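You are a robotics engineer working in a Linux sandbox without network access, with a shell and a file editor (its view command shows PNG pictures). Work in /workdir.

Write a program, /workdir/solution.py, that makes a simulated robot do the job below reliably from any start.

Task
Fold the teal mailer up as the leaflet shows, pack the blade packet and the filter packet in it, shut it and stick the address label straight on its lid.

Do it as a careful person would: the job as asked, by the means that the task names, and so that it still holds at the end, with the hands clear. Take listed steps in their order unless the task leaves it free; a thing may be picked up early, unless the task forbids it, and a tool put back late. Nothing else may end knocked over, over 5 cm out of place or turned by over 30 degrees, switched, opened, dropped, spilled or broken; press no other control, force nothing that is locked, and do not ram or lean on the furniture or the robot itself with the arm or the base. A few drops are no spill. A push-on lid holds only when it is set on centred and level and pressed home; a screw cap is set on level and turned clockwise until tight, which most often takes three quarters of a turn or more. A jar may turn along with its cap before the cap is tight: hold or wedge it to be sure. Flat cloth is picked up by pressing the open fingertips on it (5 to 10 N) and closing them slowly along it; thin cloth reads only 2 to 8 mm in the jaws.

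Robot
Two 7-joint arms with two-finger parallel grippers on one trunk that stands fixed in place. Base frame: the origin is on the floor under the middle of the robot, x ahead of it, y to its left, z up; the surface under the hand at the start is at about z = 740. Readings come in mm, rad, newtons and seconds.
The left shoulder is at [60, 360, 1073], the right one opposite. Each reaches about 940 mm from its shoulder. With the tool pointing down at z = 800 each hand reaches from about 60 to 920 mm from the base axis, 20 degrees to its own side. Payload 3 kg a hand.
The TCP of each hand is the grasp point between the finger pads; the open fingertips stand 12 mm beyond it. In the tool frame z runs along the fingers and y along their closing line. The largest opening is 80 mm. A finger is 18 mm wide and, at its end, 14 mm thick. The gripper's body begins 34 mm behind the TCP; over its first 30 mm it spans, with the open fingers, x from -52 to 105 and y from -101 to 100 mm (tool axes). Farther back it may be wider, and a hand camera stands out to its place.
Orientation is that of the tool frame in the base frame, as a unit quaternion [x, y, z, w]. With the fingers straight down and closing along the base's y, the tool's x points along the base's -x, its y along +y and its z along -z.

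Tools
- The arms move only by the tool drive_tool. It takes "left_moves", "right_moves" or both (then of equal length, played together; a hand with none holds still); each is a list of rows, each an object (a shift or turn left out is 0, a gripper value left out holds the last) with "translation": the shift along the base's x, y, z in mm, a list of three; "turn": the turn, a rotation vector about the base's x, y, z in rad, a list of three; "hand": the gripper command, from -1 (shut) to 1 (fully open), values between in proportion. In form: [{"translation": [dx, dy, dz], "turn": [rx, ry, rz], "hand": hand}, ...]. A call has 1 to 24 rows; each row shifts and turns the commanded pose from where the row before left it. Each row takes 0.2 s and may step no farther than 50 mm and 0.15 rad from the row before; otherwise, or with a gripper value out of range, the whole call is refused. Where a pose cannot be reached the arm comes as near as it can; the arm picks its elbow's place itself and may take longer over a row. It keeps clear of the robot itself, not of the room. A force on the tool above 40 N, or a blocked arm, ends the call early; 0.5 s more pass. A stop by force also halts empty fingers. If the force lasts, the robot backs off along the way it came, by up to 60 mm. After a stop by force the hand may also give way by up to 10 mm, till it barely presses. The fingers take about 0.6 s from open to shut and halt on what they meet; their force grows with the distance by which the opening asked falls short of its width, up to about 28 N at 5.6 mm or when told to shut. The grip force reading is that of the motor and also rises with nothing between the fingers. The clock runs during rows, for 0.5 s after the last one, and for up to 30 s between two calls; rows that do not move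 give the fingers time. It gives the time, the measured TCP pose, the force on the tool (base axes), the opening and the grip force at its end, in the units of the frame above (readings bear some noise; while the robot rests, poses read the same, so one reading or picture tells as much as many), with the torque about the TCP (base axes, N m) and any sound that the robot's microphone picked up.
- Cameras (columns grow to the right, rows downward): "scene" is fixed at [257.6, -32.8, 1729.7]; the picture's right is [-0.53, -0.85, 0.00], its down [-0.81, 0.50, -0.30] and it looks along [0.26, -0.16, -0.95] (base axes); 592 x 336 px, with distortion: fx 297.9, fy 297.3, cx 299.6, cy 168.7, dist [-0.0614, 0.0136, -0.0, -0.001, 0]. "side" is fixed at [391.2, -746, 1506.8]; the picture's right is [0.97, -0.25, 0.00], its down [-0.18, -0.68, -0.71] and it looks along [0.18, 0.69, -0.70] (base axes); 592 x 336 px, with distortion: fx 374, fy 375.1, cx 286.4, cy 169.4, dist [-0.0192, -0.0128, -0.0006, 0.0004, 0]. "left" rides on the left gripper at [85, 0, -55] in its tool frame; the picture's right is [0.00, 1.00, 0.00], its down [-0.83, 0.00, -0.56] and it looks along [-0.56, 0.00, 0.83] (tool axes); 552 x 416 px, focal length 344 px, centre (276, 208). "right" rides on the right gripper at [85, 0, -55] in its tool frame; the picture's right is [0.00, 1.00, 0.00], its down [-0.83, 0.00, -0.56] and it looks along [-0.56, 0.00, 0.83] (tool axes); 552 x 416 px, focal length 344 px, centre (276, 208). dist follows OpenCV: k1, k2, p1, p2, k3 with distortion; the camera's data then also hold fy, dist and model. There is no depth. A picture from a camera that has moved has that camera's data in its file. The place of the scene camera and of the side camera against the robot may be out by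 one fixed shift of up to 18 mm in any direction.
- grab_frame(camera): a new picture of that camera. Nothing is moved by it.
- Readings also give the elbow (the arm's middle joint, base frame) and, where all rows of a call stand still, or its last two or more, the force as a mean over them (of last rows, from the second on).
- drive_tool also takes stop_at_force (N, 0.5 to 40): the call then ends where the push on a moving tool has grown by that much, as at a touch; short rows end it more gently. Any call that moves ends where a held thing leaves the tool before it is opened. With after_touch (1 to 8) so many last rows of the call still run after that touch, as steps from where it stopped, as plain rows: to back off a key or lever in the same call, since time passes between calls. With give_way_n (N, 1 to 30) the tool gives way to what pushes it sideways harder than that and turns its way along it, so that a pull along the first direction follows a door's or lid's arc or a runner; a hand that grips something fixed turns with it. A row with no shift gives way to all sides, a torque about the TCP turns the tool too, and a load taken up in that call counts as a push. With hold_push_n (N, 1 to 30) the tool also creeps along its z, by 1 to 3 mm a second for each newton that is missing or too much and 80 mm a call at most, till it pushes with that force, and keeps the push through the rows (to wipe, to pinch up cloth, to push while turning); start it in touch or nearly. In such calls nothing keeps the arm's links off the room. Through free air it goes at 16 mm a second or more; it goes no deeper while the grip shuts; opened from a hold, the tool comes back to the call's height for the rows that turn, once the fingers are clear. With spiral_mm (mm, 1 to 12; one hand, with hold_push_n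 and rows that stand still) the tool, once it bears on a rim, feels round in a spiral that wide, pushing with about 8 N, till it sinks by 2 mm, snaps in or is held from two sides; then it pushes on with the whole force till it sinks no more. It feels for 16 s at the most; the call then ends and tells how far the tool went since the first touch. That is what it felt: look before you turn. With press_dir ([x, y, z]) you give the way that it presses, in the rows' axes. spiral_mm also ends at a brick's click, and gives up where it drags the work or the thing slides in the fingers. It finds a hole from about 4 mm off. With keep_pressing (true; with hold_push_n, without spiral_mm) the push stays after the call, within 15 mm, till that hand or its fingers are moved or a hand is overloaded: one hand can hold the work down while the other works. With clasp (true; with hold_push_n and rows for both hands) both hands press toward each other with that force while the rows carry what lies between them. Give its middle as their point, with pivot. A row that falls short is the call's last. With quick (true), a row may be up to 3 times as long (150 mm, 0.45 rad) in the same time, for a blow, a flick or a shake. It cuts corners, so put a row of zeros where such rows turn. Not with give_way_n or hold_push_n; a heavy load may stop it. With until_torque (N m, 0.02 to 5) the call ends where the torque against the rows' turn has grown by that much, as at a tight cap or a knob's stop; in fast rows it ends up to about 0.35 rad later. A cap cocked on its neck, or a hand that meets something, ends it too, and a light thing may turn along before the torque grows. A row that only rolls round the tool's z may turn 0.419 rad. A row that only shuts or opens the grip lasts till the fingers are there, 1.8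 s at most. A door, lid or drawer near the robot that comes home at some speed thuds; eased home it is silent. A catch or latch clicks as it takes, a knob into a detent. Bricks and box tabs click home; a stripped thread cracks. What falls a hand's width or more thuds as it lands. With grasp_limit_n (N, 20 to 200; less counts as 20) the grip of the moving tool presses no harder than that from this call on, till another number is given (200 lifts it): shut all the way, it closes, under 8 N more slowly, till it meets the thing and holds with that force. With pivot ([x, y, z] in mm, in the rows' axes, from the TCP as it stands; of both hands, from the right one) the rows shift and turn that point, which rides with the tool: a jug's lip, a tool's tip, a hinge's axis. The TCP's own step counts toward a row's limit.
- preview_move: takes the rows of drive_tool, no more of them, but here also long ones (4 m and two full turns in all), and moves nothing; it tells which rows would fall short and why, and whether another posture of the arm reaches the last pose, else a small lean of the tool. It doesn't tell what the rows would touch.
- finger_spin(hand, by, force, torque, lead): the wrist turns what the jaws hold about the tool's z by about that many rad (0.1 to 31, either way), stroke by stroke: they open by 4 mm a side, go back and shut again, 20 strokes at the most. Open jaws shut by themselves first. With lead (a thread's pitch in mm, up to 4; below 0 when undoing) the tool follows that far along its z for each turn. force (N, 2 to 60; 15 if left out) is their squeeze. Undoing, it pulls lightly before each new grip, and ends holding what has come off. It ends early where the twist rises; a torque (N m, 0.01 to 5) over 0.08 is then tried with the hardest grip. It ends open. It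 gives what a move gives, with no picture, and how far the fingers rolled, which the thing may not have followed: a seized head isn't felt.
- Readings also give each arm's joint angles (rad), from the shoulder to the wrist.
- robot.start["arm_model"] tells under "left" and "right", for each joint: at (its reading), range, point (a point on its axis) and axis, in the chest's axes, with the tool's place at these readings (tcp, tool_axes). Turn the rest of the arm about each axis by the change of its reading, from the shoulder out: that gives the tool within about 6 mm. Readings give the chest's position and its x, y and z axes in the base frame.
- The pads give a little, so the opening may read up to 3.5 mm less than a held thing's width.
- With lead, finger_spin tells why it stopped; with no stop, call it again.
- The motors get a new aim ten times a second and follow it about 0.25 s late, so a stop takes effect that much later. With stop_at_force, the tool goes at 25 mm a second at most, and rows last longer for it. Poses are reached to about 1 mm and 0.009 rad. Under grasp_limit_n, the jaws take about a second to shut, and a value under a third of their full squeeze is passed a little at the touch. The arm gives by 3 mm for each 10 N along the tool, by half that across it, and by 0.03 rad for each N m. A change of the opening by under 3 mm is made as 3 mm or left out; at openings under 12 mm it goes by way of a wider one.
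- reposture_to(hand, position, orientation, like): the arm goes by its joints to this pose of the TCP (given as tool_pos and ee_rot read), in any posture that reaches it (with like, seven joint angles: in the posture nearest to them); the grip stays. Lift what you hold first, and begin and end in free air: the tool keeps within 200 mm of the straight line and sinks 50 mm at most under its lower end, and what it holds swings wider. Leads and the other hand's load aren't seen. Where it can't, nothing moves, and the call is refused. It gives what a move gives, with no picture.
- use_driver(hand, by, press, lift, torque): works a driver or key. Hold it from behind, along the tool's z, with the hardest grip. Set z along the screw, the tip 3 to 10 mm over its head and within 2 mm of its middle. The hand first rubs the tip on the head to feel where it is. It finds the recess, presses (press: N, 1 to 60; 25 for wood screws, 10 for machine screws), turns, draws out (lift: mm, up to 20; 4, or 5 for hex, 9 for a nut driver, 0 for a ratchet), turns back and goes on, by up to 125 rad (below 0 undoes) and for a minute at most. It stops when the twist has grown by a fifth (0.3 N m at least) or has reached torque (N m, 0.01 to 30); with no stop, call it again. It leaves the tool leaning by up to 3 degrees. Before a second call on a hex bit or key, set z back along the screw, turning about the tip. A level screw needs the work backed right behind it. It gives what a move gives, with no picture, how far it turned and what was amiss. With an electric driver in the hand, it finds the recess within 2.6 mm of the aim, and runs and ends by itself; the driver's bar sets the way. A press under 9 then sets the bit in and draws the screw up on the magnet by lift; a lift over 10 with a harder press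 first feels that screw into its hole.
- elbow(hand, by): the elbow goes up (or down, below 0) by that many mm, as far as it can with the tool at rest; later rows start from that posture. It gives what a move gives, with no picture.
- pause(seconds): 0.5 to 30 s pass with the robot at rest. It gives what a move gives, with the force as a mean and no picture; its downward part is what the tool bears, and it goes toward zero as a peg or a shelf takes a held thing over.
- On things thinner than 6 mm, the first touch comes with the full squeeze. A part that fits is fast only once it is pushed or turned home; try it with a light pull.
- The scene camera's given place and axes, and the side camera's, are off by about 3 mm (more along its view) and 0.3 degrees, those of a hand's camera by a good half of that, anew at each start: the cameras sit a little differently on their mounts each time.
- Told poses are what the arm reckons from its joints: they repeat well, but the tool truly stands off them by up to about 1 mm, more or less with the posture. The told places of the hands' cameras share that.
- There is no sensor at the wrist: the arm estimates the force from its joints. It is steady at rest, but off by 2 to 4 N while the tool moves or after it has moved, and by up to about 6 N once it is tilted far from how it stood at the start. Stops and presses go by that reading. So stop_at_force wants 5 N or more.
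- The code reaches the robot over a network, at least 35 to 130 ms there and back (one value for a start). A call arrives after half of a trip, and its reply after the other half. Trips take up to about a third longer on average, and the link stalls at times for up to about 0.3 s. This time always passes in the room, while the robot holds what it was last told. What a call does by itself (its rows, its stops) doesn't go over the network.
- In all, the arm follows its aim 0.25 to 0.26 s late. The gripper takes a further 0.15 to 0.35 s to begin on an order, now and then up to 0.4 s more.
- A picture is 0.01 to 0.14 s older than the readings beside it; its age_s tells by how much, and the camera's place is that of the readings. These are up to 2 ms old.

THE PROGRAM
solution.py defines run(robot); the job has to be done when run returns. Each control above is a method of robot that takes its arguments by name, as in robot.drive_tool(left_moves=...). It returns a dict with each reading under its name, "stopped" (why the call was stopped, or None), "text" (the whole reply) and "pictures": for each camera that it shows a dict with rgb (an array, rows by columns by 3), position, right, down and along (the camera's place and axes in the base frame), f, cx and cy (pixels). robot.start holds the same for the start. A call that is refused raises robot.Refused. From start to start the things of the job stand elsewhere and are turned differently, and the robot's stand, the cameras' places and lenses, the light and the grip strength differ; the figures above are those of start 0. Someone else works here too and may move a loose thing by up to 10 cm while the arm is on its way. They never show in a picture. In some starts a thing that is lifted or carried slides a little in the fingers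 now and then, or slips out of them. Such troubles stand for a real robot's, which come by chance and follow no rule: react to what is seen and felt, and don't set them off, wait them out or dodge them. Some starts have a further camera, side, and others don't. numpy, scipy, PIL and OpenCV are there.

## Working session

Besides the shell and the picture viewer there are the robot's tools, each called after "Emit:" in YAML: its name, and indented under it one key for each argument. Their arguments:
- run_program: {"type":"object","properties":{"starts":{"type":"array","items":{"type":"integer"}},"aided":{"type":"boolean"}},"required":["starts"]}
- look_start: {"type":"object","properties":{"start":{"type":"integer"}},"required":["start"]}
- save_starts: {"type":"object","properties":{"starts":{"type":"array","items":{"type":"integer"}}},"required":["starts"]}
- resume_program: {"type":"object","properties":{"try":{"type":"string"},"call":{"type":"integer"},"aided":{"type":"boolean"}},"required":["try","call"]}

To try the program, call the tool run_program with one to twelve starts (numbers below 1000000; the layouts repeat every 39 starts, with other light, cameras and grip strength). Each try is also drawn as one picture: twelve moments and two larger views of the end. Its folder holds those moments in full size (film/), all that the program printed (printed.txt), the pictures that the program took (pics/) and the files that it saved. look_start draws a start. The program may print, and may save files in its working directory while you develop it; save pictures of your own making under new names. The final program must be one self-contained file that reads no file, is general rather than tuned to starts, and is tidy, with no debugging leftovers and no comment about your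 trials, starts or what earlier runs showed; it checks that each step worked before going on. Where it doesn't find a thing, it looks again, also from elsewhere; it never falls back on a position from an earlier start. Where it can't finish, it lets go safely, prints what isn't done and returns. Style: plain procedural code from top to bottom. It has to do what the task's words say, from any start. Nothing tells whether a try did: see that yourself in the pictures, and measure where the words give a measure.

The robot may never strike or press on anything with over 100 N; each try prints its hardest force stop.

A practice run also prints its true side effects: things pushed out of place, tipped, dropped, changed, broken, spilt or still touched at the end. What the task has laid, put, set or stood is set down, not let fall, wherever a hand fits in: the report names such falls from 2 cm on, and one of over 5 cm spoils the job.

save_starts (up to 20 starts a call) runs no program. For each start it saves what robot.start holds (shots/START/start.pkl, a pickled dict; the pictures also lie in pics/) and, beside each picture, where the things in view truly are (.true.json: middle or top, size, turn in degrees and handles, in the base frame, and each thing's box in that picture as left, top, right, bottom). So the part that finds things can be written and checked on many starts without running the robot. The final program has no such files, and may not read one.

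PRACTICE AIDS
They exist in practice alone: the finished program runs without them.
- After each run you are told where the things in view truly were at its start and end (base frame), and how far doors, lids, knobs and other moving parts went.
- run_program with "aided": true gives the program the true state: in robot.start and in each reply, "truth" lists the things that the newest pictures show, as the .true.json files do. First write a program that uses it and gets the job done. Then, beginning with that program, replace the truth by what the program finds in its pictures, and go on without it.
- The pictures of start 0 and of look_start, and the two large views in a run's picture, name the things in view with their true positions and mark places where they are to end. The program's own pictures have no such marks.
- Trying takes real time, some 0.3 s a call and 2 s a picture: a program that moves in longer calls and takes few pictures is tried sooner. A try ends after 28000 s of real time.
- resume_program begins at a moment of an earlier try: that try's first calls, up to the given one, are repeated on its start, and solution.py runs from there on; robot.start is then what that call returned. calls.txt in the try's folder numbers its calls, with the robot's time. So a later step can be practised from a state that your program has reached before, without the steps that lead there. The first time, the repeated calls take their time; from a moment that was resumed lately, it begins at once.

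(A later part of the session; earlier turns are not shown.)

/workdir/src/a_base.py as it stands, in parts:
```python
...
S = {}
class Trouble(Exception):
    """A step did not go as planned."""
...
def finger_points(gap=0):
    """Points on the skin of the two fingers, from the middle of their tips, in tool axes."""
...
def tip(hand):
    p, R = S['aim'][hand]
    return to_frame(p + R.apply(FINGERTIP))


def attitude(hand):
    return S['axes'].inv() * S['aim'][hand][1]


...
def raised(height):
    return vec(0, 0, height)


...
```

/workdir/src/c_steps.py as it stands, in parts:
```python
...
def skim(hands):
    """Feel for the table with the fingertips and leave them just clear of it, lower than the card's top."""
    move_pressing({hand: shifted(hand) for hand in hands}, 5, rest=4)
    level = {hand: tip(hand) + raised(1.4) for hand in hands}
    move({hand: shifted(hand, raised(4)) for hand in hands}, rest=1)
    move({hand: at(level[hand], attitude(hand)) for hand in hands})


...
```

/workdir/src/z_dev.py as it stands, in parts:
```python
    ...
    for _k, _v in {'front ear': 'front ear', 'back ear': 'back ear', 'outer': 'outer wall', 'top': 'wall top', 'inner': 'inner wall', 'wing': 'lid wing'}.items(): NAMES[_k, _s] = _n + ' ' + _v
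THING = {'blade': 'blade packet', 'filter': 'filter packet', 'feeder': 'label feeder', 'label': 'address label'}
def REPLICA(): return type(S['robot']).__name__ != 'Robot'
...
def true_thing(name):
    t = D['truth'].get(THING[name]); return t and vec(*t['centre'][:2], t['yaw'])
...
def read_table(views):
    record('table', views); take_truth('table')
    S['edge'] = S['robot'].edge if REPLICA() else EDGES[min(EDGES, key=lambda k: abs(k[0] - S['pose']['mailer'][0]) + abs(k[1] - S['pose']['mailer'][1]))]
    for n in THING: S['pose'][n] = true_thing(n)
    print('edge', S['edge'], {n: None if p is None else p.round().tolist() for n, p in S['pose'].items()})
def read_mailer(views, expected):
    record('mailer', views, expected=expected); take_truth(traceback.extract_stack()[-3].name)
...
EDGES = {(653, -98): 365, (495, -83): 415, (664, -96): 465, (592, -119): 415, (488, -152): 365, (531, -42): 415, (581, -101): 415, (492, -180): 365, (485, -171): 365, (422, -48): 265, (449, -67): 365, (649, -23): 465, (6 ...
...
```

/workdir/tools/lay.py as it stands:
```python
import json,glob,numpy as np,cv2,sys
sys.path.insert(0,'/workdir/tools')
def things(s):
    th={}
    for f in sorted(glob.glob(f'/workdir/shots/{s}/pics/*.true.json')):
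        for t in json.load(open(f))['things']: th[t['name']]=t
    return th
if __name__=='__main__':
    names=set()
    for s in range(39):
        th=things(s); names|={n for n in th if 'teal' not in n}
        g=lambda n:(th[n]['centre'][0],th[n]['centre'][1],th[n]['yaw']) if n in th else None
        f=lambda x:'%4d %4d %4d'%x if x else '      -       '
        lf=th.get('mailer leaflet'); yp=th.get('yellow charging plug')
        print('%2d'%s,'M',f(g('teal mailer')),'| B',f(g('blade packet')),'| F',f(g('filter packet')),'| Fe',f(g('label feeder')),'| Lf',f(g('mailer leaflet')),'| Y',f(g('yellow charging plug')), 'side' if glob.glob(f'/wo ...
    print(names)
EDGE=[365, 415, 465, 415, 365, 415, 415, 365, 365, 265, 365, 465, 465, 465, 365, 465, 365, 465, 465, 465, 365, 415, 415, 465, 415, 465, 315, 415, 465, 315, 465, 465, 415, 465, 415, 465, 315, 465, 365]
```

View /workdir/out/a.png

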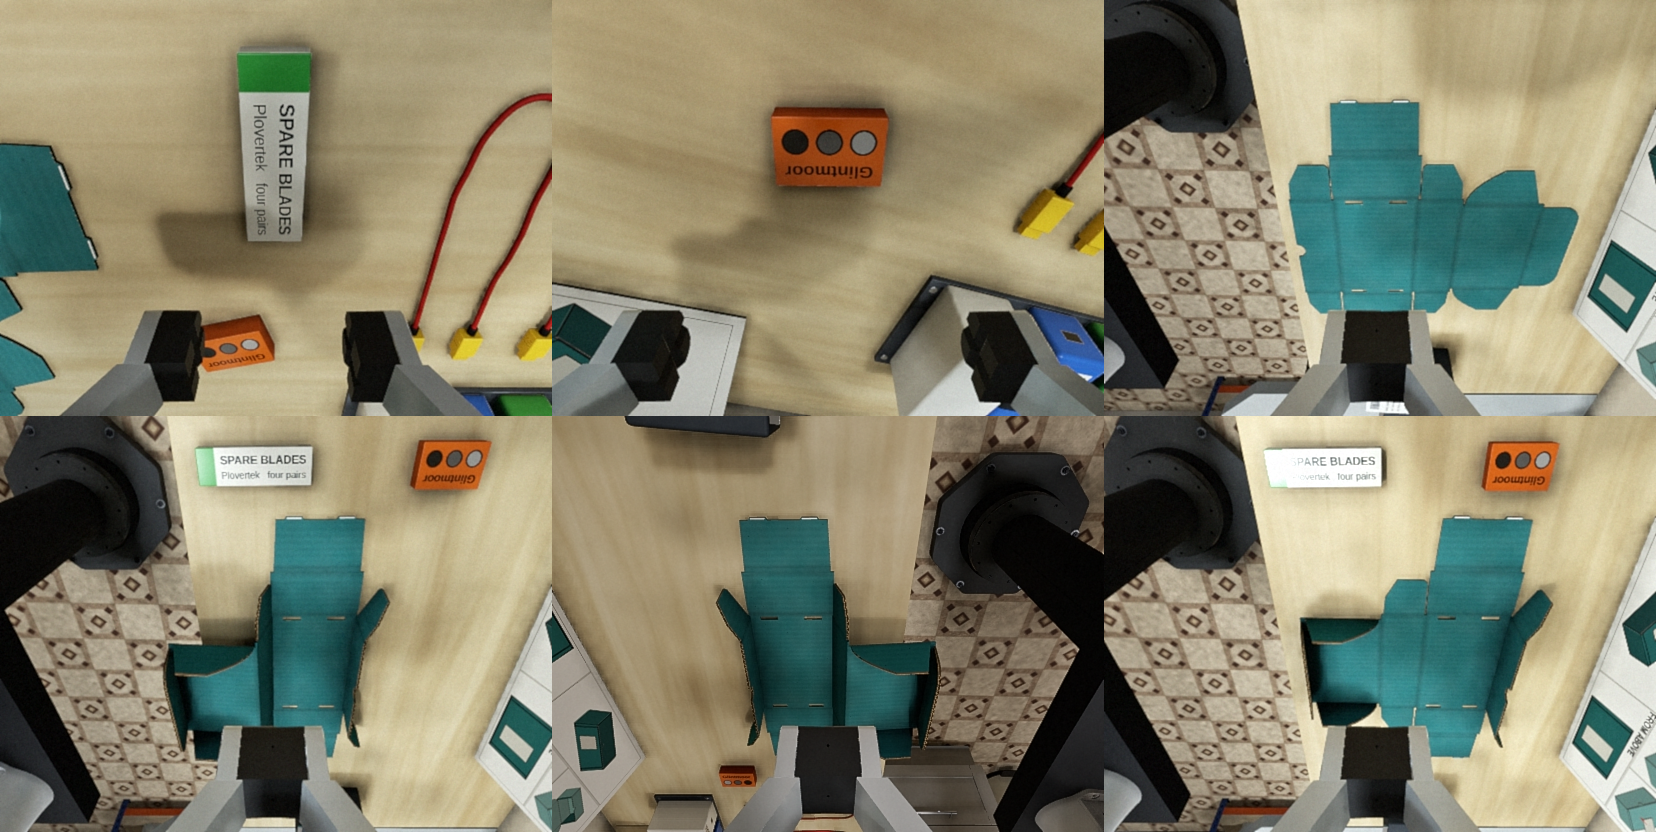

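```bash
cd /workdir; python - <<'E'
import sys; sys.path.insert(0,'/workdir/tools')
from lay import *
E_={}
for k in range(39):
    l=things(k)['address label']; y=np.radians(l['yaw']); f=np.array(l['centre'][:2])+45*np.array([-np.sin(y),np.cos(y)]); E_[int(f[0]),int(f[1])]=EDGE[k]
s=open('src/z_dev.py').read()
import re
s=re.sub(r"EDGES = \{.*\}","EDGES = "+repr(E_),s)
s=s.replace("    S['edge'] = S['robot'].edge if REPLICA() else EDGES[min(EDGES, key=lambda k: abs(k[0] - S['pose']['mailer'][0]) + abs(k[1] - S['pose']['mailer'][1]))]\n    for n in THING: S['pose'][n] = true_thing(n)\n","    for n in THING: S['pose'][n] = true_thing(n)\n    S['edge'] = S['robot'].edge if REPLICA() else EDGES[min(EDGES, key=lambda k: np.abs(k - S['pose']['feeder'][:2]).sum())]\n")
s=s.replace("    print('edge', S['edge'], {n: None if p is None else p.round().tolist() for n, p in S['pose'].items()})\n","")
open('src/z_dev.py','w').write(s)
s=open('src/c_steps.py').read()
s=s.replace("""    level = {hand: tip(hand) + raised(1.4) for hand in hands}
""","""    if any(tip(hand)[2] + attitude(hand).apply(finger_points())[:, 2].min() > 2.2 for hand in hands):
        raise Trouble('a finger has come down on the card')
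    level = {hand: tip(hand) + raised(1.4) for hand in hands}
""")
open('src/c_steps.py','w').write(s)
E
tools/mkdev; grep -n "skim\|bring/push_flat" runs/054_start33/log.txt | sed 's/ q[-0-9.,]*//g' | cut -c1-150 | sed -n 1,16p
```

```text
1185 solution.py
34:46 64s nudge_from_feeder/skim:490 | r(152 72 5) F(1 -3 6) g0.0 | box(-0 0) y-92 z1 t0 |  
35:47 65s nudge_from_feeder/skim:492 | r(152 71 7) F(-1 -0 0) g0.0 | box(-0 0) y-92 z1 t0 |  
36:48 66s nudge_from_feeder/skim:493 | r(152 71 6) F(-1 -0 0) g0.0 | box(-0 0) y-92 z1 t0 |  
45:59 81s bring/push_flat:519 | l(-132 125 110) F(0 0 -0) g0.0 | r(132 125 109) F(-1 1 -1) g0.0 | box(0 0) y-90 z2 t0 |  
46:62 83s bring/push_flat:521 | l(-132 125 2) F(2 1 4) g0.0 | r(132 125 2) F(-0 -2 0) g0.0 | box(0 0) y-90 z2 t0 |  
47:63 85s push_flat/skim:490 | l(-132 124 1) F(2 0 4) g0.0 | r(132 125 0) F(1 -1 5) g0.0 | box(0 0) y-90 z2 t0 |  
48:64 86s push_flat/skim:492 | l(-132 124 5) F(3 0 3) g0.0 | r(132 124 1) F(-0 -1 0) g0.0 | box(0 0) y-90 z2 t0 |  
49:65 87s push_flat/skim:493 | l(-131 125 3) F(1 0 4) g0.0 | r(132 126 2) F(-2 -1 0) g0.0 | box(0 0) y-90 z2 t0 |  
50:66 88s bring/push_flat:523 | l(-122 121 2) F(-0 3 3) g0.0 | r(122 122 2) F(-1 0 2) g0.0 | box(-0 0) y-90 z2 t0 |  
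51:67 90s bring/push_flat:526 | l(-103 103 3) F(-0 3 4) g0.0 | r(141 104 2) F(-1 0 -1) g0.0 | box(9 -9) y-92 z2 t0 |  
52:68 92s bring/push_flat:528 | l(-126 120 102) F(-1 2 3) g0.0 | r(127 120 101) F(1 1 1) g0.0 | box(-10 8) y-92 z2 t0 |  
59:77 102s bring/push_flat:519 | l(-132 124 110) F(0 3 2) g0.0 | r(132 126 110) F(-0 -0 1) g0.0 | box(0 0) y-92 z2 t0 |  
60:80 104s bring/push_flat:521 | l(-132 125 3) F(1 1 3) g0.0 | r(132 126 3) F(-0 -0 2) g0.0 | box(0 0) y-92 z2 t0 |  
61:81 106s push_flat/skim:490 | l(-132 124 0) F(0 2 4) g0.0 | r(132 126 0) F(1 -2 4) g0.0 | box(0 0) y-92 z2 t0 |  
62:82 107s push_flat/skim:492 | l(-132 124 4) F(1 1 1) g0.0 | r(132 126 2) F(-1 1 2) g0.0 | box(0 0) y-92 z2 t0 |  
63:83 108s push_flat/skim:493 | l(-132 124 1) F(0 -0 2) g0.0 | r(132 126 2) F(-1 0 2) g0.0 | box(0 0) y-92 z2 t0 |  
```

Emit:
run_program:
  starts: [31,26,33,0]
  aided: true

```text
start 31: the program ran to its end; ended at 1143 s after 613 calls; force stops 2, the hardest at 40 N; side effects: none; picture: runs/055_start31/film.png
truly, at the start (base frame, mm): teal mailer middle [595.0, -122.0, 741.0], turned -90.0 degrees; blade packet middle [574.0, 214.0, 748.0], turned 47.0 degrees; teal mailer inside top [599.0, -122.0, 743.0], turned -90.0 degrees; filter packet middle [721.0, 181.0, 748.0], turned -72.0 degrees; address label middle [614.0, -404.0, 815.0], turned -94.0 degrees; teal mailer right front ear middle [514.0, -231.0, 741.0], turned to -0.0 degrees (shut 90.0, open 0.0); teal mailer right outer wall middle [595.0, -240.0, 741.0], turned to -0.0 degrees (shut 90.0, open 0.0); teal mailer right wall top middle [596.0, -272.0, 741.0], turned to 0.0 degrees (shut 90.0, open 0.0); teal mailer right inner wall middle [596.0, -304.0, 741.0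], turned to 0.0 degrees (shut 90.0, open 0.0); teal mailer left inner wall middle [594.0, 59.0, 741.0], turned to 0.0 degrees (shut 90.0, open 0.0); teal mailer front wall middle [512.0, -123.0, 741.0], turned to 0.0 degrees (shut 90.0, open 0.0); teal mailer left wall top middle [594.0, 28.0, 741.0], turned to 0.0 degrees (shut 90.0, open 0.0); label feeder middle [659.0, -407.0, 777.0], turned -94.0 degrees; teal mailer left front ear middle [512.0, -14.0, 741.0], turned to -0.0 degrees (shut 90.0, open 0.0); teal mailer right back ear middle [677.0, -230.0, 741.0], turned to 0.0 degrees (shut 90.0, open 0.0); teal mailer left outer wall middle [594.0, -5.0, 741.0], turned to -0.0 degrees (shut 90.0, open 0.0)
truly, at the end (base frame, mm): teal mailer middle [609.0, -58.0, 741.0], turned 78.0 degrees; blade packet middle [577.0, -52.0, 751.0], turned 79.0 degrees; teal mailer inside top [605.0, -57.0, 743.0], turned 78.0 degrees; filter packet middle [621.0, -60.0, 751.0], turned -101.0 degrees; address label middle [610.0, -38.0, 799.0], turned -102.0 degrees; teal mailer left wall top middle [591.0, -141.0, 800.0], turned to 89.2 degrees (shut 90.0, open 0.0); teal mailer right wall top middle [627.0, 25.0, 799.0], turned to 93.4 degrees (shut 90.0, open 0.0); label feeder middle [659.0, -407.0, 777.0], turned -94.0 degrees; teal mailer left outer wall middle [591.0, -145.0, 771.0], turned to 89.5 degrees (shut 90.0, open 0.0); teal mailer left lid wing middle [592.0, -133.0, 776.0], turned to 91.6 degrees (shut 90.0, open 0.0); teal mailer left front ear middle [621.0, -148.0, 769.0], turned to 89.5 degrees (shut 90.0, open 0.0); teal mailer left inner wall middle [592.0, -138.0, 771.0], turned to 90.1 degrees (shut 90.0, open 0.0); teal mailer right back ear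 middle [598.0, 31.0, 769.0], turned to 89.5 degrees (shut 90.0, open 0.0); teal mailer left back ear middle [562.0, -135.0, 769.0], turned to 89.5 degrees (shut 90.0, open 0.0); teal mailer right outer wall middle [627.0, 29.0, 771.0], turned to 89.5 degrees (shut 90.0, open 0.0); teal mailer right lid wing middle [624.0, 17.0, 776.0], turned to 92.6 degrees (shut 90.0, open 0.0)
truly, parts that move: teal mailer right front ear turns from 90 (shut) to 0 (open) degrees: -0 at the start, -53.6 to 149.4 on the way, 89.5 at the end; teal mailer right outer wall turns from 90 (shut) to 0 (open) degrees: -0 at the start, -1.3 to 90.4 on the way, 89.5 at the end; teal mailer right wall top turns from 90 (shut) to 0 (open) degrees: 0 at the start, -1 to 99.2 on the way, 93.4 at the end; teal mailer right inner wall turns from 90 (shut) to 0 (open) degrees: 0 at the start, -1 to 103.7 on the way, 85.8 at the end; teal mailer left inner wall turns from 90 (shut) to 0 (open) degrees: 0 at the start, 0 to 107.2 on the way, 90.1 at the end; teal mailer front wall turns from 90 (shut) to 0 (open) degrees: 0 at the start, 0 to 153.3 on the way, 89.2 at the end; teal mailer left wall top turns from 90 (shut) to 0 (open) degrees: 0 at the start, 0 to 98.9 on the way, 89.2 at the end; teal mailer left front ear turns from 90 (shut) to 0 (open) degrees: -0 at the start, -53.6 to 150.6 on the way, 89.5 at the end
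11 16s table (595 -122 -89.7) d(0 0) 
Trouble with making room by the filter packet: the packet is not in the fingers
35 50s look_again (595 -122 -89.7) d(-0 0) 
52 75s run (595 -122 -89.7) d(0 0) 
69 94s bring (591 -76 -86.9) d(-4 -14) 
87 116s bring (549 -50 -90.8) d(-0 -2) 
107 174s fold_at_edge (552 -49 -91.0) d(3 1) fr=92 fe+=-29 fe-=-29
123 209s turn_round (706 -49 90.3) d(-0 -1) 
142 263s fold_at_edge (707 -49 90.3) d(1 0) tu=104
165 317s fold_wing (710 -48 90.4) d(3 1) w+=93
188 371s fold_wing (715 -45 91.4) d(4 3) w-=92
213 430s fold_back_wall (616 -49 89.7) d(4 -1) ba=72 li=-74
227 450s bring (549 -40 89.9) d(-1 0) 
255 505s fold_ears (550 -40 90.0) d(1 0) fe+=85 be+=78 w+=84
289 564s fold_side (551 -39 89.5) d(1 1) ba=89 fe+=90 be+=90 o+=90 t+=89 i+=90
317 619s fold_ears (551 -40 89.5) d(0 -1) fe-=86 be-=78
331 642s bring (549 39 90.2) d(-1 -1) 
364 697s fold_side (550 39 90.5) d(1 0) be-=90 o-=90 t-=89 i-=90
378 717s bring (535 -41 90.0) d(0 -1) 
399 752s pack (535 -41 89.9) d(-0 -0) li=-83
416 777s pack (535 -41 89.9) d(0 0) 
451 855s shut_lid (544 -42 89.3) d(9 -2) li=39 tu=15 t+=94 i+=86 w+=89
485 929s shut_lid (544 -42 85.5) d(-0 0) li=92 tu=88
   ! 525 stick_label/lay_label:1022 stopped in row 4 (left hand): the force on the tool passed i 
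Trouble with sticking the label on: stopped in row 4 (left hand): the force on the tool passed its limit at 40 N (the readings are from after the stop); the commanded pose is now the measured one
533 1014s look_again (546 -43 85.4) d(2 -1) 
   ! 569 stick_label/lay_label:1022 stopped in row 4 (left hand): the force on the tool passed i 
Trouble with sticking the label on: stopped in row 4 (left hand): the force on the tool passed its limit at 40 N (the readings are from after the stop); the commanded pose is now the measured one
577 1092s look_again (569 -47 82.5) d(23 -4) 
Trouble with sticking the label on: reposture_to was refused: it found no way there; nothing moved
593 1118s look_again (588 -53 79.7) d(20 -5) 
Trouble with sticking the label on: reposture_to was refused: it found no way there; nothing moved
609 1143s look_again (609 -58 77.9) d(21 -5) 
Stopped (gave up on sticking the label on). Not done: labelling it.

start 26: the program ran to its end; ended at 1089 s after 582 calls; force stops 3, the hardest at 40 N; side effects: none; picture: runs/055_start26/film.png
truly, at the start (base frame, mm): teal mailer middle [433.0, -33.0, 741.0], turned -86.0 degrees; blade packet middle [571.0, 187.0, 748.0], turned 8.0 degrees; teal mailer inside top [437.0, -32.0, 743.0], turned -86.0 degrees; filter packet middle [383.0, 232.0, 748.0], turned -21.0 degrees; address label middle [570.0, -335.0, 815.0], turned -83.0 degrees; teal mailer right back ear middle [523.0, -135.0, 741.0], turned to 0.0 degrees (shut 90.0, open 0.0); teal mailer left inner wall middle [419.0, 148.0, 741.0], turned to 0.0 degrees (shut 90.0, open 0.0); teal mailer right lid wing middle [606.0, -118.0, 741.0], turned to 0.0 degrees (shut 90.0, open 0.0); teal mailer right wall top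 middle [445.0, -182.0, 741.0], turned to 0.0 degrees (shut 90.0, open 0.0); teal mailer right outer wall middle [443.0, -150.0, 741.0], turned to -0.0 degrees (shut 90.0, open 0.0); label feeder middle [615.0, -330.0, 777.0], turned -83.0 degrees; teal mailer right inner wall middle [448.0, -214.0, 741.0], turned to 0.0 degrees (shut 90.0, open 0.0); teal mailer left wall top middle [422.0, 117.0, 741.0], turned to 0.0 degrees (shut 90.0, open 0.0); red charging lead middle [453.0, 355.0, 743.0]; yellow charging plug middle [574.0, 331.0, 746.0], turned -90.0 degrees; teal mailer left back ear middle [506.0, 82.0, 741.0], turned to 0.0 degrees (shut 90.0, open 0.0)
truly, at the end (base frame, mm): teal mailer middle [601.0, -59.0, 741.0], turned 78.0 degrees; blade packet middle [573.0, -52.0, 751.0], turned -101.0 degrees; teal mailer inside top [597.0, -58.0, 743.0], turned 78.0 degrees; filter packet middle [615.0, -63.0, 751.0], turned -101.0 degrees; address label middle [604.0, -40.0, 799.0], turned -103.0 degrees; label feeder middle [615.0, -330.0, 777.0], turned -83.0 degrees; teal mailer left wall top middle [584.0, -143.0, 800.0], turned to 89.2 degrees (shut 90.0, open 0.0); teal mailer right wall top middle [618.0, 24.0, 800.0], turned to 87.9 degrees (shut 90.0, open 0.0); teal mailer left outer wall middle [583.0, -146.0, 771.0], turned to 89.5 degrees (shut 90.0, open 0.0); teal mailer left lid wing middle [585.0, -134.0, 776.0], turned to 92.2 degrees (shut 90.0, open 0.0); teal mailer left front ear middle [614.0, -149.0, 769.0], turned to 89.5 degrees (shut 90.0, open 0.0); teal mailer left inner wall middle [584.0, -139.0, 771.0], turned to 90.1 degrees (shut 90.0, open 0.0); teal mailer left back ear middle [555.0, -137.0, 769.0], turned to 89.5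 degrees (shut 90.0, open 0.0); teal mailer right back ear middle [589.0, 30.0, 769.0], turned to 89.5 degrees (shut 90.0, open 0.0); teal mailer right outer wall middle [619.0, 27.0, 771.0], turned to 89.5 degrees (shut 90.0, open 0.0); teal mailer right lid wing middle [616.0, 16.0, 776.0], turned to 91.2 degrees (shut 90.0, open 0.0)
truly, parts that move: teal mailer right back ear turns from 90 (shut) to 0 (open) degrees: 0 at the start, -2.2 to 134.6 on the way, 89.5 at the end; teal mailer left inner wall turns from 90 (shut) to 0 (open) degrees: 0 at the start, 0 to 103.7 on the way, 90.1 at the end; teal mailer right lid wing turns from 90 (shut) to 0 (open) degrees: 0 at the start, 0 to 153.3 on the way, 91.2 at the end; teal mailer right wall top turns from 90 (shut) to 0 (open) degrees: 0 at the start, -0.5 to 98.8 on the way, 87.9 at the end; teal mailer right outer wall turns from 90 (shut) to 0 (open) degrees: -0 at the start, -0.5 to 90.4 on the way, 89.5 at the end; teal mailer right inner wall turns from 90 (shut) to 0 (open) degrees: 0 at the start, -0.4 to 109.6 on the way, 91.4 at the end; teal mailer left wall top turns from 90 (shut) to 0 (open) degrees: 0 at the start, 0 to 98.9 on the way, 89.2 at the end; teal mailer left back ear turns from 90 (shut) to 0 (open) degrees: 0 at the start, -1.9 to 135.3 on the way, 89.5 at the end
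11 16s table (433 -33 -85.5) d(0 0) 
39 54s run (433 -33 -85.5) d(0 0) 
57 74s bring (399 -11 -90.6) d(0 1) 
77 132s fold_at_edge (402 -10 -91.0) d(2 1) fr=93 fe+=-33 fe-=-33
93 166s turn_round (556 -12 90.3) d(-0 -1) 
112 220s fold_at_edge (557 -12 89.8) d(1 0) tu=104
135 274s fold_wing (561 -14 89.3) d(3 -2) w+=92
158 330s fold_wing (565 -13 89.6) d(4 1) w-=93
183 391s fold_back_wall (466 -11 90.5) d(4 0) ba=74 li=-79
197 411s bring (550 -2 89.8) d(-0 -0) 
225 465s fold_ears (551 -1 89.5) d(1 0) fe+=86 be+=78
259 522s fold_side (551 -1 89.5) d(1 0) ba=89 be+=90 o+=90 t+=88 i+=91
287 576s fold_ears (552 -2 89.4) d(1 -0) fe-=86 be-=78
301 596s bring (550 122 90.3) d(0 -0) 
334 651s fold_side (551 122 90.5) d(1 0) be-=90 o-=90 t-=89 i-=90
348 672s bring (530 -40 90.3) d(0 -0) 
369 706s pack (530 -40 90.3) d(0 -0) 
   ! 377 _run_code/pack:884  s far as the arm can: row 3 (row 3: joint 7 at its end (1 is at the shoulder); short by 16.0 mm and 0.087 rad)
Trouble with packing the filter packet: a pose was out of reach
385 732s look_again (530 -40 90.3) d(0 0) 
403 760s pack (530 -40 90.3) d(0 0) 
438 839s shut_lid (531 -41 86.5) d(0 -0) li=91 tu=88
   ! 478 stick_label/lay_label:1022 stopped in row 4 (left hand): the force on the tool passed i 
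Trouble with sticking the label on: stopped in row 4 (left hand): the force on the tool passed its limit at 40 N (the readings are from after the stop); the commanded pose is now the measured one
486 924s look_again (532 -42 86.5) d(1 -2) 
   ! 520 stick_label/lay_label:1022 stopped in row 4 (left hand): the force on the tool passed i 
Trouble with sticking the label on: stopped in row 4 (left hand): the force on the tool passed its limit at 40 N (the readings are from after the stop); the commanded pose is now the measured one
528 998s look_again (556 -46 84.9) d(24 -4) 
   ! 554 stick_label/lay_label:1022 stopped in row 4 (left hand): the force on the tool passed i 
Trouble with sticking the label on: stopped in row 4 (left hand): the force on the tool passed its limit at 40 N (the readings are from after the stop); the commanded pose is now the measured one
562 1063s look_again (580 -53 81.8) d(23 -7) 
Trouble with sticking the label on: reposture_to was refused: it found no way there; nothing moved
578 1089s look_again (601 -59 78.3) d(21 -7) 
Stopped (gave up on sticking the label on). Not done: labelling it.

start 33: the program ran to its end; ended at 906 s after 493 calls; force stops 0; side effects: none; picture: runs/055_start33/film.png
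truly, at the start (base frame, mm): teal mailer middle [568.0, 103.0, 741.0], turned -92.0 degrees; blade packet middle [696.0, 380.0, 748.0], turned 156.0 degrees; teal mailer inside top [572.0, 103.0, 743.0], turned -92.0 degrees; filter packet middle [721.0, 280.0, 748.0], turned -122.0 degrees; address label middle [640.0, -256.0, 815.0], turned -54.0 degrees; label feeder middle [677.0, -229.0, 777.0], turned -54.0 degrees; teal mailer left inner wall middle [575.0, 285.0, 741.0], turned to 0.0 degrees (shut 90.0, open 0.0); teal mailer left wall top middle [574.0, 253.0, 741.0], turned to 0.0 degrees (shut 90.0, open 0.0); teal mailer left outer wall middle [573.0, 221.0, 741.0], turned to -0.0 degrees (shut 90.0, open 0.0); teal mailer right inner wall middle [561.0, -78.0, 741.0], turned to 0.0 degrees (shut 90.0, open 0.0); teal mailer left front ear middle [491.0, 215.0, 741.0], turned to -0.0 degrees (shut 90.0, open 0.0); teal mailer left back ear middle [654.0, 209.0, 741.0], turned to 0.0 degrees (shut 90.0, open 0.0); teal mailer right wall top middle [563.0, -47.0, 741.0], turned to 0.0 degrees (shut 90.0, open 0.0); red charging lead middle [603.0, 505.0, 743.0]; teal mailer right outer wall middle [564.0, -14.0, 741.0], turned to -0.0 degrees (shut 90.0, open 0.0); teal mailer right back ear middle [646.0, -8.0, 741.0], turned to 0.0 degrees (shut 90.0, open 0.0)
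truly, at the end (base frame, mm): teal mailer middle [543.0, 32.0, 741.0], turned 89.0 degrees; blade packet middle [514.0, 30.0, 751.0], turned 90.0 degrees; teal mailer inside top [539.0, 32.0, 743.0], turned 89.0 degrees; filter packet middle [557.0, 31.0, 751.0], turned 90.0 degrees; address label middle [640.0, -256.0, 815.0], turned -54.0 degrees; teal mailer right lid wing middle [540.0, 108.0, 828.0], turned to 92.7 degrees (shut 90.0, open 0.0); teal mailer left lid wing middle [538.0, -45.0, 828.0], turned to 91.6 degrees (shut 90.0, open 0.0); teal mailer tuck flap middle [576.0, 31.0, 896.0], turned to 16.0 degrees (shut 90.0, open 0.0); teal mailer right wall top middle [544.0, 117.0, 800.0], turned to 89.7 degrees (shut 90.0, open 0.0); teal mailer left wall top middle [542.0, -53.0, 800.0], turned to 88.9 degrees (shut 90.0, open 0.0); teal mailer lid middle [522.0, 32.0, 840.0], turned to 38.0 degrees (shut 90.0, open 0.0); teal mailer right outer wall middle [544.0, 120.0, 771.0], turned to 89.5 degrees (shut 90.0, open 0.0); teal mailer right back ear middle [514.0, 117.0, 769.0], turned to 89.5 degrees (shut 90.0, open 0.0); teal mailer left outer wall middle [542.0, -57.0, 771.0], turned to 89.5 degrees (shut 90.0, open 0.0); teal mailer left back ear middle [512.0, -53.0, 769.0], turned to 89.5 degrees (shut 90.0, open 0.0); teal mailer right inner wall middle [544.0, 113.0, 771.0], turned to 89.5 degrees (shut 90.0, open 0.0)
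truly, parts that move: teal mailer left inner wall turns from 90 (shut) to 0 (open) degrees: 0 at the start, 0 to 106.8 on the way, 90.3 at the end; teal mailer left wall top turns from 90 (shut) to 0 (open) degrees: 0 at the start, 0 to 98.9 on the way, 88.9 at the end; teal mailer left outer wall turns from 90 (shut) to 0 (open) degrees: -0 at the start, -0 to 90.5 on the way, 89.5 at the end; teal mailer right inner wall turns from 90 (shut) to 0 (open) degrees: 0 at the start, -0.6 to 101.9 on the way, 89.5 at the end; teal mailer left front ear turns from 90 (shut) to 0 (open) degrees: -0 at the start, -53.8 to 149.7 on the way, 89.5 at the end; teal mailer left back ear turns from 90 (shut) to 0 (open) degrees: 0 at the start, -0.4 to 134.7 on the way, 89.5 at the end; teal mailer right wall top turns from 90 (shut) to 0 (open) degrees: 0 at the start, -0.6 to 99.2 on the way, 89.7 at the end; teal mailer right outer wall turns from 90 (shut) to 0 (open) degrees: -0 at the start, -0.7 to 90.4 on the way, 89.5 at the end
11 17s table (568 103 -92.2) d(0 0) 
   ! 29 _run_code/move_aside:865 stopped in row 5 (left hand): the held thing left the tool;  
Trouble with making room by the filter packet: stopped in row 5 (left hand): the held thing left the tool; the commanded pose is now the measured one
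37 52s look_again (568 103 -92.2) d(0 0) 
54 74s run (568 103 -92.2) d(0 0) 
71 96s bring (566 138 -90.5) d(-4 -25) 
89 117s bring (550 126 -89.1) d(1 2) 
109 175s fold_at_edge (552 125 -88.9) d(3 -0) fr=92 fe+=-29 fe-=-29
125 210s turn_round (708 123 90.4) d(1 -1) 
144 264s fold_at_edge (710 123 90.6) d(2 -0) tu=103
167 317s fold_wing (713 122 90.2) d(3 -1) w+=93
190 370s fold_wing (716 124 90.7) d(4 2) w-=92
215 431s fold_back_wall (617 123 90.2) d(5 -0) ba=72 li=-75
229 451s bring (550 108 90.0) d(-0 -1) 
257 506s fold_ears (552 108 89.8) d(2 0) fe+=85 be+=78 w+=84
291 563s fold_side (552 109 89.8) d(-0 0) ba=89 fe+=90 be+=90 o+=90 t+=89 i+=90
319 620s fold_ears (553 108 90.0) d(1 -1) fe-=86 be-=78
333 640s bring (550 180 90.3) d(0 -0) 
366 696s fold_side (551 179 90.6) d(1 -0) be-=90 o-=90 t-=89 i-=90
380 716s bring (536 24 90.2) d(1 0) 
401 751s pack (535 24 90.0) d(-0 -0) 
419 782s pack (535 24 90.0) d(0 0) 
454 860s shut_lid (541 23 87.4) d(6 -1) li=39 tu=16 w+=89
Trouble with shutting the lid: reposture_to was refused: it found no way there; nothing moved
467 875s look_again (541 26 88.3) d(1 3) 
Trouble with shutting the lid: reposture_to was refused: it found no way there; nothing moved
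480 890s look_again (542 28 88.7) d(0 2) 
Trouble with shutting the lid: reposture_to was refused: it found no way there; nothing moved
493 906s look_again (543 32 89.3) d(1 4) 
Stopped (gave up on shutting the lid). Not done: shutting it, labelling it.

start 0: the program ran to its end; ended at 1023 s after 540 calls; force stops 1, the hardest at 40 N; side effects: none; picture: runs/055_start0/film.png
truly, at the start (base frame, mm): teal mailer middle [653.0, -98.0, 741.0], turned 101.0 degrees; blade packet middle [492.0, 114.0, 748.0], turned 94.0 degrees; teal mailer inside top [649.0, -98.0, 743.0], turned 101.0 degrees; filter packet middle [736.0, 183.0, 748.0], turned -141.0 degrees; address label middle [644.0, -459.0, 815.0], turned -93.0 degrees; teal mailer right inner wall middle [618.0, 81.0, 741.0], turned to 0.0 degrees (shut 90.0, open 0.0); teal mailer right wall top middle [624.0, 49.0, 741.0], turned to 0.0 degrees (shut 90.0, open 0.0); yellow charging plug middle [624.0, 281.0, 746.0], turned -90.0 degrees; teal mailer right front ear middle [712.0, 25.0, 741.0], turned to -0.0 degrees (shut 90.0, open 0.0); teal mailer right outer wall middle [630.0, 18.0, 741.0], turned to -0.0 degrees (shut 90.0, open 0.0); yellow charging plug middle [624.0, 329.0, 746.0], turned -90.0 degrees; teal mailer left lid wing middle [510.0, -226.0, 741.0], turned to 0.0 degrees (shut 90.0, open 0.0); teal mailer right back ear middle [552.0, -7.0, 741.0], turned to 0.0 degrees (shut 90.0, open 0.0); red charging lead middle [503.0, 305.0, 743.0]; teal mailer left back ear middle [594.0, -220.0, 741.0], turned to 0.0 degrees (shut 90.0, open 0.0); teal mailer lid middle [491.0, -129.0, 741.0], turned to -0.0 degrees (shut 90.0, open 0.0)
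truly, at the end (base frame, mm): teal mailer middle [563.0, -52.0, 741.0], turned 83.0 degrees; blade packet middle [535.0, -49.0, 751.0], turned 83.0 degrees; teal mailer inside top [559.0, -51.0, 743.0], turned 83.0 degrees; filter packet middle [576.0, -53.0, 751.0], turned 83.0 degrees; address label middle [564.0, -33.0, 799.0], turned -98.0 degrees; teal mailer left wall top middle [553.0, -137.0, 800.0], turned to 88.2 degrees (shut 90.0, open 0.0); teal mailer right wall top middle [574.0, 33.0, 799.0], turned to 91.8 degrees (shut 90.0, open 0.0); teal mailer left outer wall middle [552.0, -140.0, 771.0], turned to 89.5 degrees (shut 90.0, open 0.0); teal mailer left lid wing middle [553.0, -128.0, 776.0], turned to 90.6 degrees (shut 90.0, open 0.0); teal mailer left inner wall middle [553.0, -133.0, 771.0], turned to 91.1 degrees (shut 90.0, open 0.0); teal mailer left front ear middle [583.0, -140.0, 769.0], turned to 89.5 degrees (shut 90.0, open 0.0); teal mailer left back ear middle [523.0, -133.0, 769.0], turned to 89.5 degrees (shut 90.0, open 0.0); teal mailer right back ear middle [544.0, 36.0, 769.0], turned to 89.5 degrees (shut 90.0, open 0.0); teal mailer right outer wall middle [574.0, 36.0, 771.0], turned to 89.5 degrees (shut 90.0, open 0.0); teal mailer right lid wing middle [572.0, 24.0, 776.0], turned to 92.6 degrees (shut 90.0, open 0.0); teal mailer right inner wall middle [573.0, 29.0, 771.0], turned to 87.5 degrees (shut 90.0, open 0.0)
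truly, parts that move: teal mailer right inner wall turns from 90 (shut) to 0 (open) degrees: 0 at the start, -0.1 to 109.4 on the way, 87.5 at the end; teal mailer right wall top turns from 90 (shut) to 0 (open) degrees: 0 at the start, -0.2 to 99.1 on the way, 91.8 at the end; teal mailer right front ear turns from 90 (shut) to 0 (open) degrees: -0 at the start, -52.1 to 150.1 on the way, 89.5 at the end; teal mailer right outer wall turns from 90 (shut) to 0 (open) degrees: -0 at the start, -0.7 to 90.4 on the way, 89.5 at the end; teal mailer left lid wing turns from 90 (shut) to 0 (open) degrees: 0 at the start, 0 to 155.3 on the way, 90.6 at the end; teal mailer right back ear turns from 90 (shut) to 0 (open) degrees: 0 at the start, -1.3 to 134.7 on the way, 89.5 at the end; teal mailer left back ear turns from 90 (shut) to 0 (open) degrees: 0 at the start, -2.9 to 135.5 on the way, 89.5 at the end; teal mailer lid turns from 90 (shut) to 0 (open) degrees: -0 at the start, -133.1 to 91.5 on the way, 91.2 at the end
11 16s table (653 -98 101.1) d(0 0) 
39 57s run (653 -98 101.2) d(0 -0) 
57 80s bring (608 -72 87.1) d(1 -12) 
76 135s fold_at_edge (610 -72 86.8) d(1 -0) tu=104
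92 169s turn_round (448 -60 -89.8) d(-1 -0) 
112 227s fold_at_edge (451 -59 -90.3) d(3 1) fr=91 fe+=-28 fe-=-28
128 261s turn_round (607 -61 90.0) d(0 -1) 
151 314s fold_wing (610 -60 90.0) d(3 1) w+=93
174 367s fold_wing (614 -58 90.8) d(4 2) w-=92
199 426s fold_back_wall (514 -61 89.9) d(2 -1) ba=74 li=-80
213 446s bring (550 -41 90.0) d(0 -1) 
241 501s fold_ears (551 -41 90.0) d(1 -0) fe+=86 be+=78
275 559s fold_side (552 -40 89.7) d(1 0) ba=89 be+=90 o+=90 t+=90 i+=90
303 613s fold_ears (554 -41 89.8) d(2 -1) fe-=85 be-=78
336 668s fold_side (555 -41 90.0) d(2 0) fe-=90 be-=90 o-=90 t-=88 i-=91
350 687s bring (536 -40 90.3) d(1 -0) 
371 722s pack (536 -40 90.1) d(0 -0) li=-85
   ! 379 _run_code/pack:884 stopped in row 4 (left hand): the held thing left the tool;  heard: thud
Trouble with packing the filter packet: stopped in row 4 (left hand): the held thing left the tool; the commanded pose is now the measured one
387 747s look_again (536 -40 90.1) d(0 0) 
405 776s pack (536 -40 90.1) d(0 0) 
440 852s shut_lid (537 -40 86.1) d(1 0) li=92 tu=88
   ! 476 stick_label/lay_label:1022 stopped in row 4 (left hand): the force on the tool passed i 
Trouble with sticking the label on: stopped in row 4 (left hand): the force on the tool passed its limit at 40 N (the readings are from after the stop); the commanded pose is now the measured one
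484 933s look_again (538 -46 86.0) d(1 -6) 
538 1023s stick_label (563 -52 82.9) d(25 -6) 
The mailer is folded, packed, shut and labelled.
```

```bash
cd /workdir
tools/L 055_start0 452 477 150 | cut -d' ' -f1,3-; sed -n 1022p solution.py
```

```text
452 lay_label/repose:286 | r(60 -40 220) F(4 -1 -3) g0.3 | box(20 1) y86 z1 t0 | fr=89 ba=91 li=92 tu=88 fe+=90 o+=90 t+=92 i+=87 w+=93 t-=88 w-=
453 stick_label/lay_label:1007 | r(-0 -9 160) F(5 -1 -1) g0.3 | box(20 1) y86 z1 t0 | fr=89 ba=91 li=92 tu=88 fe+=90 be+=90 o+=90 t+=92 i+=87 w+=
455 stick_label/lay_label:1009 | r(1 -9 106) F(4 0 -1) g0.3 | box(20 1) y86 z1 t0 | fr=89 ba=91 li=92 tu=88 fe+=90 be+=90 o+=90 t+=92 i+=87 w+=93
456 stick_label/lay_label:1010 | l(-2 31 113) F(0 1 2) g0.0 | r(1 -21 79) F(4 1 -2) g0.3 | box(20 1) y86 z1 t0 | fr=89 ba=91 li=92 tu=88 fe+=90 b
457 stick_label/lay_label:1010 | l(-0 29 111) F(0 1 2) g0.0 | r(1 -21 79) F(4 -0 -1) g0.3 | box(20 1) y86 z1 t0 | fr=89 ba=91 li=92 tu=88 fe+=90 
458 stick_label/lay_label:1011 | l(-0 19 66) F(1 1 1) g0.0 | box(20 1) y86 z1 t0 | fr=89 ba=91 li=92 tu=88 fe+=90 be+=90 o+=90 t+=92 i+=87 w+=93 
459 lay_label/press:267 | l(0 19 63) F(0 -2 10) g0.0 | box(20 1) y86 z1 t0 | fr=89 ba=91 li=92 tu=88 fe+=90 be+=90 o+=90 t+=92 i+=87 w+=93 w-=91 
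460 stick_label/lay_label:1014 | l(0 19 63) F(1 -2 9) g0.0 | r(1 -17 84) F(5 -1 -3) g14.3 | box(20 1) y86 z1 t0 | fr=89 ba=91 li=92 tu=88 fe+=90 
461 stick_label/lay_label:1015 | l(0 20 63) F(1 -2 10) g0.0 | r(11 -76 134) F(4 -0 -3) g14.3 | box(20 1) y86 z1 t0 | fr=89 ba=91 li=91 tu=88 fe+=
462 stick_label/lay_label:1016 | l(-1 20 80) F(1 2 -1) g0.0 | r(161 -76 243) F(5 -1 -2) g14.3 | box(20 1) y86 z1 t0 | fr=89 ba=91 li=91 tu=88 fe+
463 stand_by/repose:286 | r(349 23 311) F(3 0 -2) g14.3 | box(20 1) y86 z1 t0 | fr=89 ba=91 li=91 tu=88 fe+=90 be+=90 o+=90 t+=92 i+=87 w+=93 t-=
464 stick_label/lay_label:1022 | l(-10 12 62) F(1 2 -2) g0.0 | box(20 1) y86 z1 t0 | fr=89 ba=91 li=91 tu=88 fe+=90 be+=90 o+=90 t+=92 i+=87 w+=9
465 lay_label/press:267 | l(-9 12 60) F(-1 0 9) g0.0 | box(21 1) y86 z1 t0 | fr=89 ba=91 li=91 tu=88 fe+=90 be+=90 o+=90 t+=92 i+=87 w+=93 w-=91 
466 stick_label/lay_label:1022 | l(10 12 60) F(-2 0 7) g0.0 | box(21 2) y86 z1 t0 | fr=89 ba=91 li=91 tu=88 fe+=90 be+=90 o+=90 t+=92 i+=87 w+=93
467 lay_label/press:267 | l(10 12 60) F(-2 -1 10) g0.0 | box(21 2) y86 z1 t0 | fr=89 ba=91 li=91 tu=88 fe+=90 be+=90 o+=90 t+=92 i+=87 w+=93 w-=9
468 stick_label/lay_label:1022 | l(-11 24 59) F(-2 -1 8) g0.0 | box(21 2) y86 z1 t0 | fr=89 ba=91 li=91 tu=88 fe+=90 be+=90 o+=90 t+=92 i+=87 w+=
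469 lay_label/press:267 | l(-10 24 59) F(-2 -2 9) g0.0 | box(21 2) y86 z2 t0 | fr=89 ba=91 li=91 tu=88 fe+=90 be+=90 o+=90 t+=92 i+=87 w+=93 w-=9
470 stick_label/lay_label:1022 | l(10 24 59) F(-1 1 6) g0.0 | box(21 2) y86 z1 t0 | fr=89 ba=91 li=91 tu=88 fe+=90 o+=90 t+=92 i+=87 w+=93 t-=88 
471 lay_label/press:267 | l(10 24 59) F(-2 -0 8) g0.0 | box(21 2) y86 z1 t0 | fr=89 ba=91 li=91 tu=88 fe+=90 o+=90 t+=92 i+=87 w+=93 t-=88 w-=91 
472 stick_label/lay_label:1022 | l(-11 -2 61) F(0 0 6) g0.0 | box(21 2) y86 z1 t0 | fr=89 ba=91 li=91 tu=88 fe+=90 be+=90 o+=90 t+=92 i+=87 w+=93
473 lay_label/press:267 | l(-10 -2 61) F(-1 -1 9) g0.0 | box(21 2) y86 z1 t0 | fr=89 ba=91 li=91 tu=88 fe+=90 be+=90 o+=90 t+=92 i+=87 w+=93 w-=9
474 stick_label/lay_label:1022 | l(10 -0 60) F(-2 0 5) g0.0 | box(21 2) y86 z1 t0 | fr=89 ba=91 li=91 tu=88 fe+=90 be+=90 o+=90 t+=92 i+=87 w+=93
475 lay_label/press:267 | l(10 -0 60) F(-2 -0 6) g0.0 | box(21 2) y86 z1 t0 | fr=89 ba=91 li=91 tu=88 fe+=90 be+=90 o+=90 t+=92 i+=87 w+=93 w-=91
476 stick_label/lay_label:1022 | l(-10 -14 61) F(-0 2 1) g10.0 | box(26 3) y86 z1 t0 | fr=89 ba=91 li=91 tu=88 fe+=90 be+=90 o+=90 t+=92 i+=87 w+
477 let_go/grip:271 | l(-10 -14 61) F(0 2 0) g10.0 | box(26 3) y86 z1 t0 | fr=89 ba=91 li=91 tu=88 fe+=90 be+=90 o+=90 t+=92 i+=87 w+=93 w-=91 
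            move({'left': [shifted('left', raised(9)), at(spot + raised(7), finger), at(spot, finger)]}, step=20)
```

```bash
cd /workdir; F(){ tools/L $1 $2 $3 400 | sed -E 's/(fr|fe.|be.|o.|t[+-]|i[+-])=[0-9]+ ?//g; s/shut_lid\///; s/ z1 t0//' | cut -d' ' -f1,3-; }; F 055_start33 430 449; echo; F 055_start0 418 435; echo; F 055_start33 455 461 | cut -c1-150
```

```text
430 raise_lid:925 | l(169 -36 122) F(-3 -1 -1) g0.0 | box(1 -2) y90 | li=35 w+=86 w-=92 
431 raise_lid:926 | r(-29 -45 133) F(-0 1 4) g2.7 | box(-0 -1) y90 | li=55 tu=-17 w+=88 w-=92 
432 repose/rise:281 | l(170 -36 200) F(-2 -2 2) g0.0 | box(-0 -0) y90 | li=55 tu=-17 w+=88 w-=92 
433 arrive/repose:286 | l(94 74 201) F(-1 -2 -1) g0.0 | box(-0 -0) y90 | li=55 tu=-17 w+=88 w-=92 
434 arrive:296 | l(34 74 99) F(-0 1 0) g53.7 | box(-0 1) y90 | ba=91 li=55 tu=-17 w+=88 w-=92 
435 _run_code/shut_lid:949 | l(28 46 72) F(2 -0 -1) g53.7 | box(-0 1) y90 | ba=91 li=55 tu=-17 w+=88 w-=92 
436 _run_code/shut_lid:950 | l(26 38 66) F(0 1 2) g53.7 | box(-0 1) y90 | ba=91 li=55 tu=-18 w+=88 w-=92 
437 let_go/grip:271 | r(-29 -45 132) F(1 0 1) g60.3 | box(-0 1) y90 | ba=91 li=55 tu=9 w+=88 w-=92 
438 let_go:302 | r(-45 -93 194) F(2 2 1) g60.3 | box(-0 1) y90 | ba=91 li=55 tu=9 w+=88 w-=92 
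439 _run_code/shut_lid:952 | r(-10 -75 145) F(1 1 0) g0.0 | box(-0 1) y90 | ba=91 li=55 tu=9 w+=88 w-=92 
440 _run_code/shut_lid:953 | r(-11 -49 82) F(-1 -1 3) g0.0 | box(-1 4) y87 | ba=91 li=58 tu=106 w+=88 w-=92 
441 _run_code/shut_lid:954 | l(26 39 67) F(3 10 14) g51.0 | r(-10 -54 68) F(0 -1 6) g0.0 | box(-0 4) y87 | ba=91 li=60 tu=104 w+=88 w-=92 
442 _run_code/shut_lid:956 | r(-10 -28 107) F(1 2 1) g0.0 | box(-1 2) y86 | ba=91 li=68 tu=34 w+=88 w-=92 
443 _run_code/shut_lid:957 | r(-10 -38 69) F(-0 2 7) g0.0 | box(-1 -0) y87 | ba=91 li=87 tu=24 w+=89 w-=92 
444 press:267 | r(-10 -39 67) F(-2 4 12) g0.0 | box(-1 -0) y87 z2 t0 | ba=91 li=88 tu=3 w+=89 w-=92 
445 dwell:275 | r(-10 -39 67) F(-1 3 12) g0.0 | box(-0 -0) y87 z2 t0 | ba=91 li=88 w+=89 w-=92 
446 _run_code/shut_lid:960 | l(40 81 125) F(-2 -0 -1) g51.0 | r(-10 -39 67) F(-1 3 11) g0.0 | box(-1 -1) y87 z2 t0 | li=88 w+=89 w-=92 
447 _run_code/shut_lid:961 | r(-10 -39 78) F(0 1 2) g0.0 | box(-1 -1) y87 | li=82 tu=15 w+=89 w-=92 
448 _run_code/shut_lid:962 | r(-11 -39 197) F(-0 1 1) g0.0 | box(-1 -5) y87 | ba=91 li=39 tu=16 w+=89 w-=92 
449 views_from_both_sides/rise:281 | l(40 81 199) F(0 -2 -0) g51.0 | box(-1 -6) y87 | ba=91 li=39 tu=16 w+=89 w-=92 

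418 repose/rise:281 | l(168 -35 199) F(2 -4 -3) g0.0 | box(-1 -1) y90 | li=55 tu=-18 w+=93 w-=91 
419 arrive/repose:286 | l(94 75 199) F(1 -1 -3) g0.0 | box(-0 -1) y90 | li=54 tu=-17 w+=93 w-=91 
420 arrive:296 | l(33 74 100) F(2 -2 -2) g54.0 | box(-0 -0) y90 | ba=91 li=54 tu=-17 w+=93 w-=91 
421 _run_code/shut_lid:949 | l(27 45 73) F(2 -2 -2) g54.0 | box(-0 -0) y90 | ba=91 li=54 tu=-17 w+=93 w-=91 
422 _run_code/shut_lid:950 | l(25 38 66) F(2 -2 -1) g54.0 | box(-0 -0) y90 | ba=91 li=55 tu=-18 w+=93 w-=91 
423 let_go/grip:271 | r(-29 -45 131) F(0 0 -0) g60.5 | box(-0 -0) y90 | ba=91 li=54 tu=9 w+=93 w-=91 
424 let_go:302 | r(-46 -94 194) F(-1 2 -0) g60.5 | box(-0 -0) y90 | ba=91 li=54 tu=9 w+=93 w-=91 
425 _run_code/shut_lid:952 | r(-11 -76 145) F(-2 0 -2) g0.0 | box(-0 -0) y90 | ba=91 li=53 tu=12 w+=93 w-=91 
426 _run_code/shut_lid:953 | r(-10 -49 82) F(-0 -4 -1) g0.0 | box(-1 3) y87 | ba=91 li=57 tu=107 w+=93 w-=91 
427 _run_code/shut_lid:954 | l(25 36 64) F(2 2 2) g51.0 | r(-10 -53 66) F(-1 -1 -1) g0.0 | box(0 3) y86 | ba=91 li=66 tu=106 w+=93 w-=91 
428 _run_code/shut_lid:956 | r(-10 -28 106) F(-1 0 -1) g0.0 | box(0 2) y86 | ba=91 li=66 tu=104 w+=93 w-=91 
429 _run_code/shut_lid:957 | r(-10 -39 68) F(0 0 2) g0.0 | box(-0 -0) y86 | ba=91 li=88 tu=92 w+=93 w-=91 
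430 press:267 | r(-10 -41 62) F(-3 3 12) g0.0 | box(-0 -1) y86 z3 t1 | ba=91 li=91 tu=88 w+=93 w-=91 
431 dwell:275 | r(-10 -40 61) F(-2 2 11) g0.0 | box(0 -1) y86 z2 t0 | ba=91 li=91 tu=88 w+=93 w-=91 
432 _run_code/shut_lid:960 | l(39 81 125) F(1 -4 -2) g51.3 | r(-10 -40 61) F(-2 2 11) g0.0 | box(0 -1) y86 z2 t0 | li=91 tu=88 w+=93 w-=91 
433 _run_code/shut_lid:961 | r(-10 -39 70) F(1 1 -2) g0.0 | box(0 -1) y86 | li=92 tu=88 w+=93 w-=91 
434 _run_code/shut_lid:962 | r(-10 -39 190) F(-0 1 -2) g0.0 | box(0 -1) y86 | ba=91 li=92 tu=88 w+=93 
435 views_from_both_sides/rise:281 | l(40 81 201) F(1 -1 -4) g51.3 | box(0 -1) y86 | ba=91 li=92 tu=88 w+=93 w-=91 

455 arrive/repose:286 | l(109 -35 200) F(-1 1 1) g0.0 | box(0 0) y87 | ba=91 li=39 tu=16 w+=89 w-=92 
456 raise_lid/arrive:296 | l(89 -36 118) F(-1 -0 1) g0.0 | box(0 0) y87 | ba=91 li=39 tu=16 w+=89 w-=92 
457 raise_lid:913 | l(79 -37 70) F(1 -0 1) g0.0 | box(-0 0) y87 | ba=91 li=40 tu=16 w+=96 w-=92 
458 raise_lid/press:267 | l(79 -37 68) F(0 2 15) g0.0 | box(-0 0) y87 z2 t0 | ba=91 li=40 tu=16 w+=97 w-=92 
459 REFUSED reposture_to was refused: it found no way there; nothing moved
460 let_go/grip:271 | l(79 -37 68) F(0 2 15) g0.0 | box(-0 0) y87 z2 t0 | ba=91 li=40 tu=16 w+=97 w-=92 
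461 withdraw/let_go:302 | l(139 -36 115) F(-0 1 0) g0.0 | box(3 -0) y88 | ba=91 li=39 tu=16 w+=93 w-=92 
```

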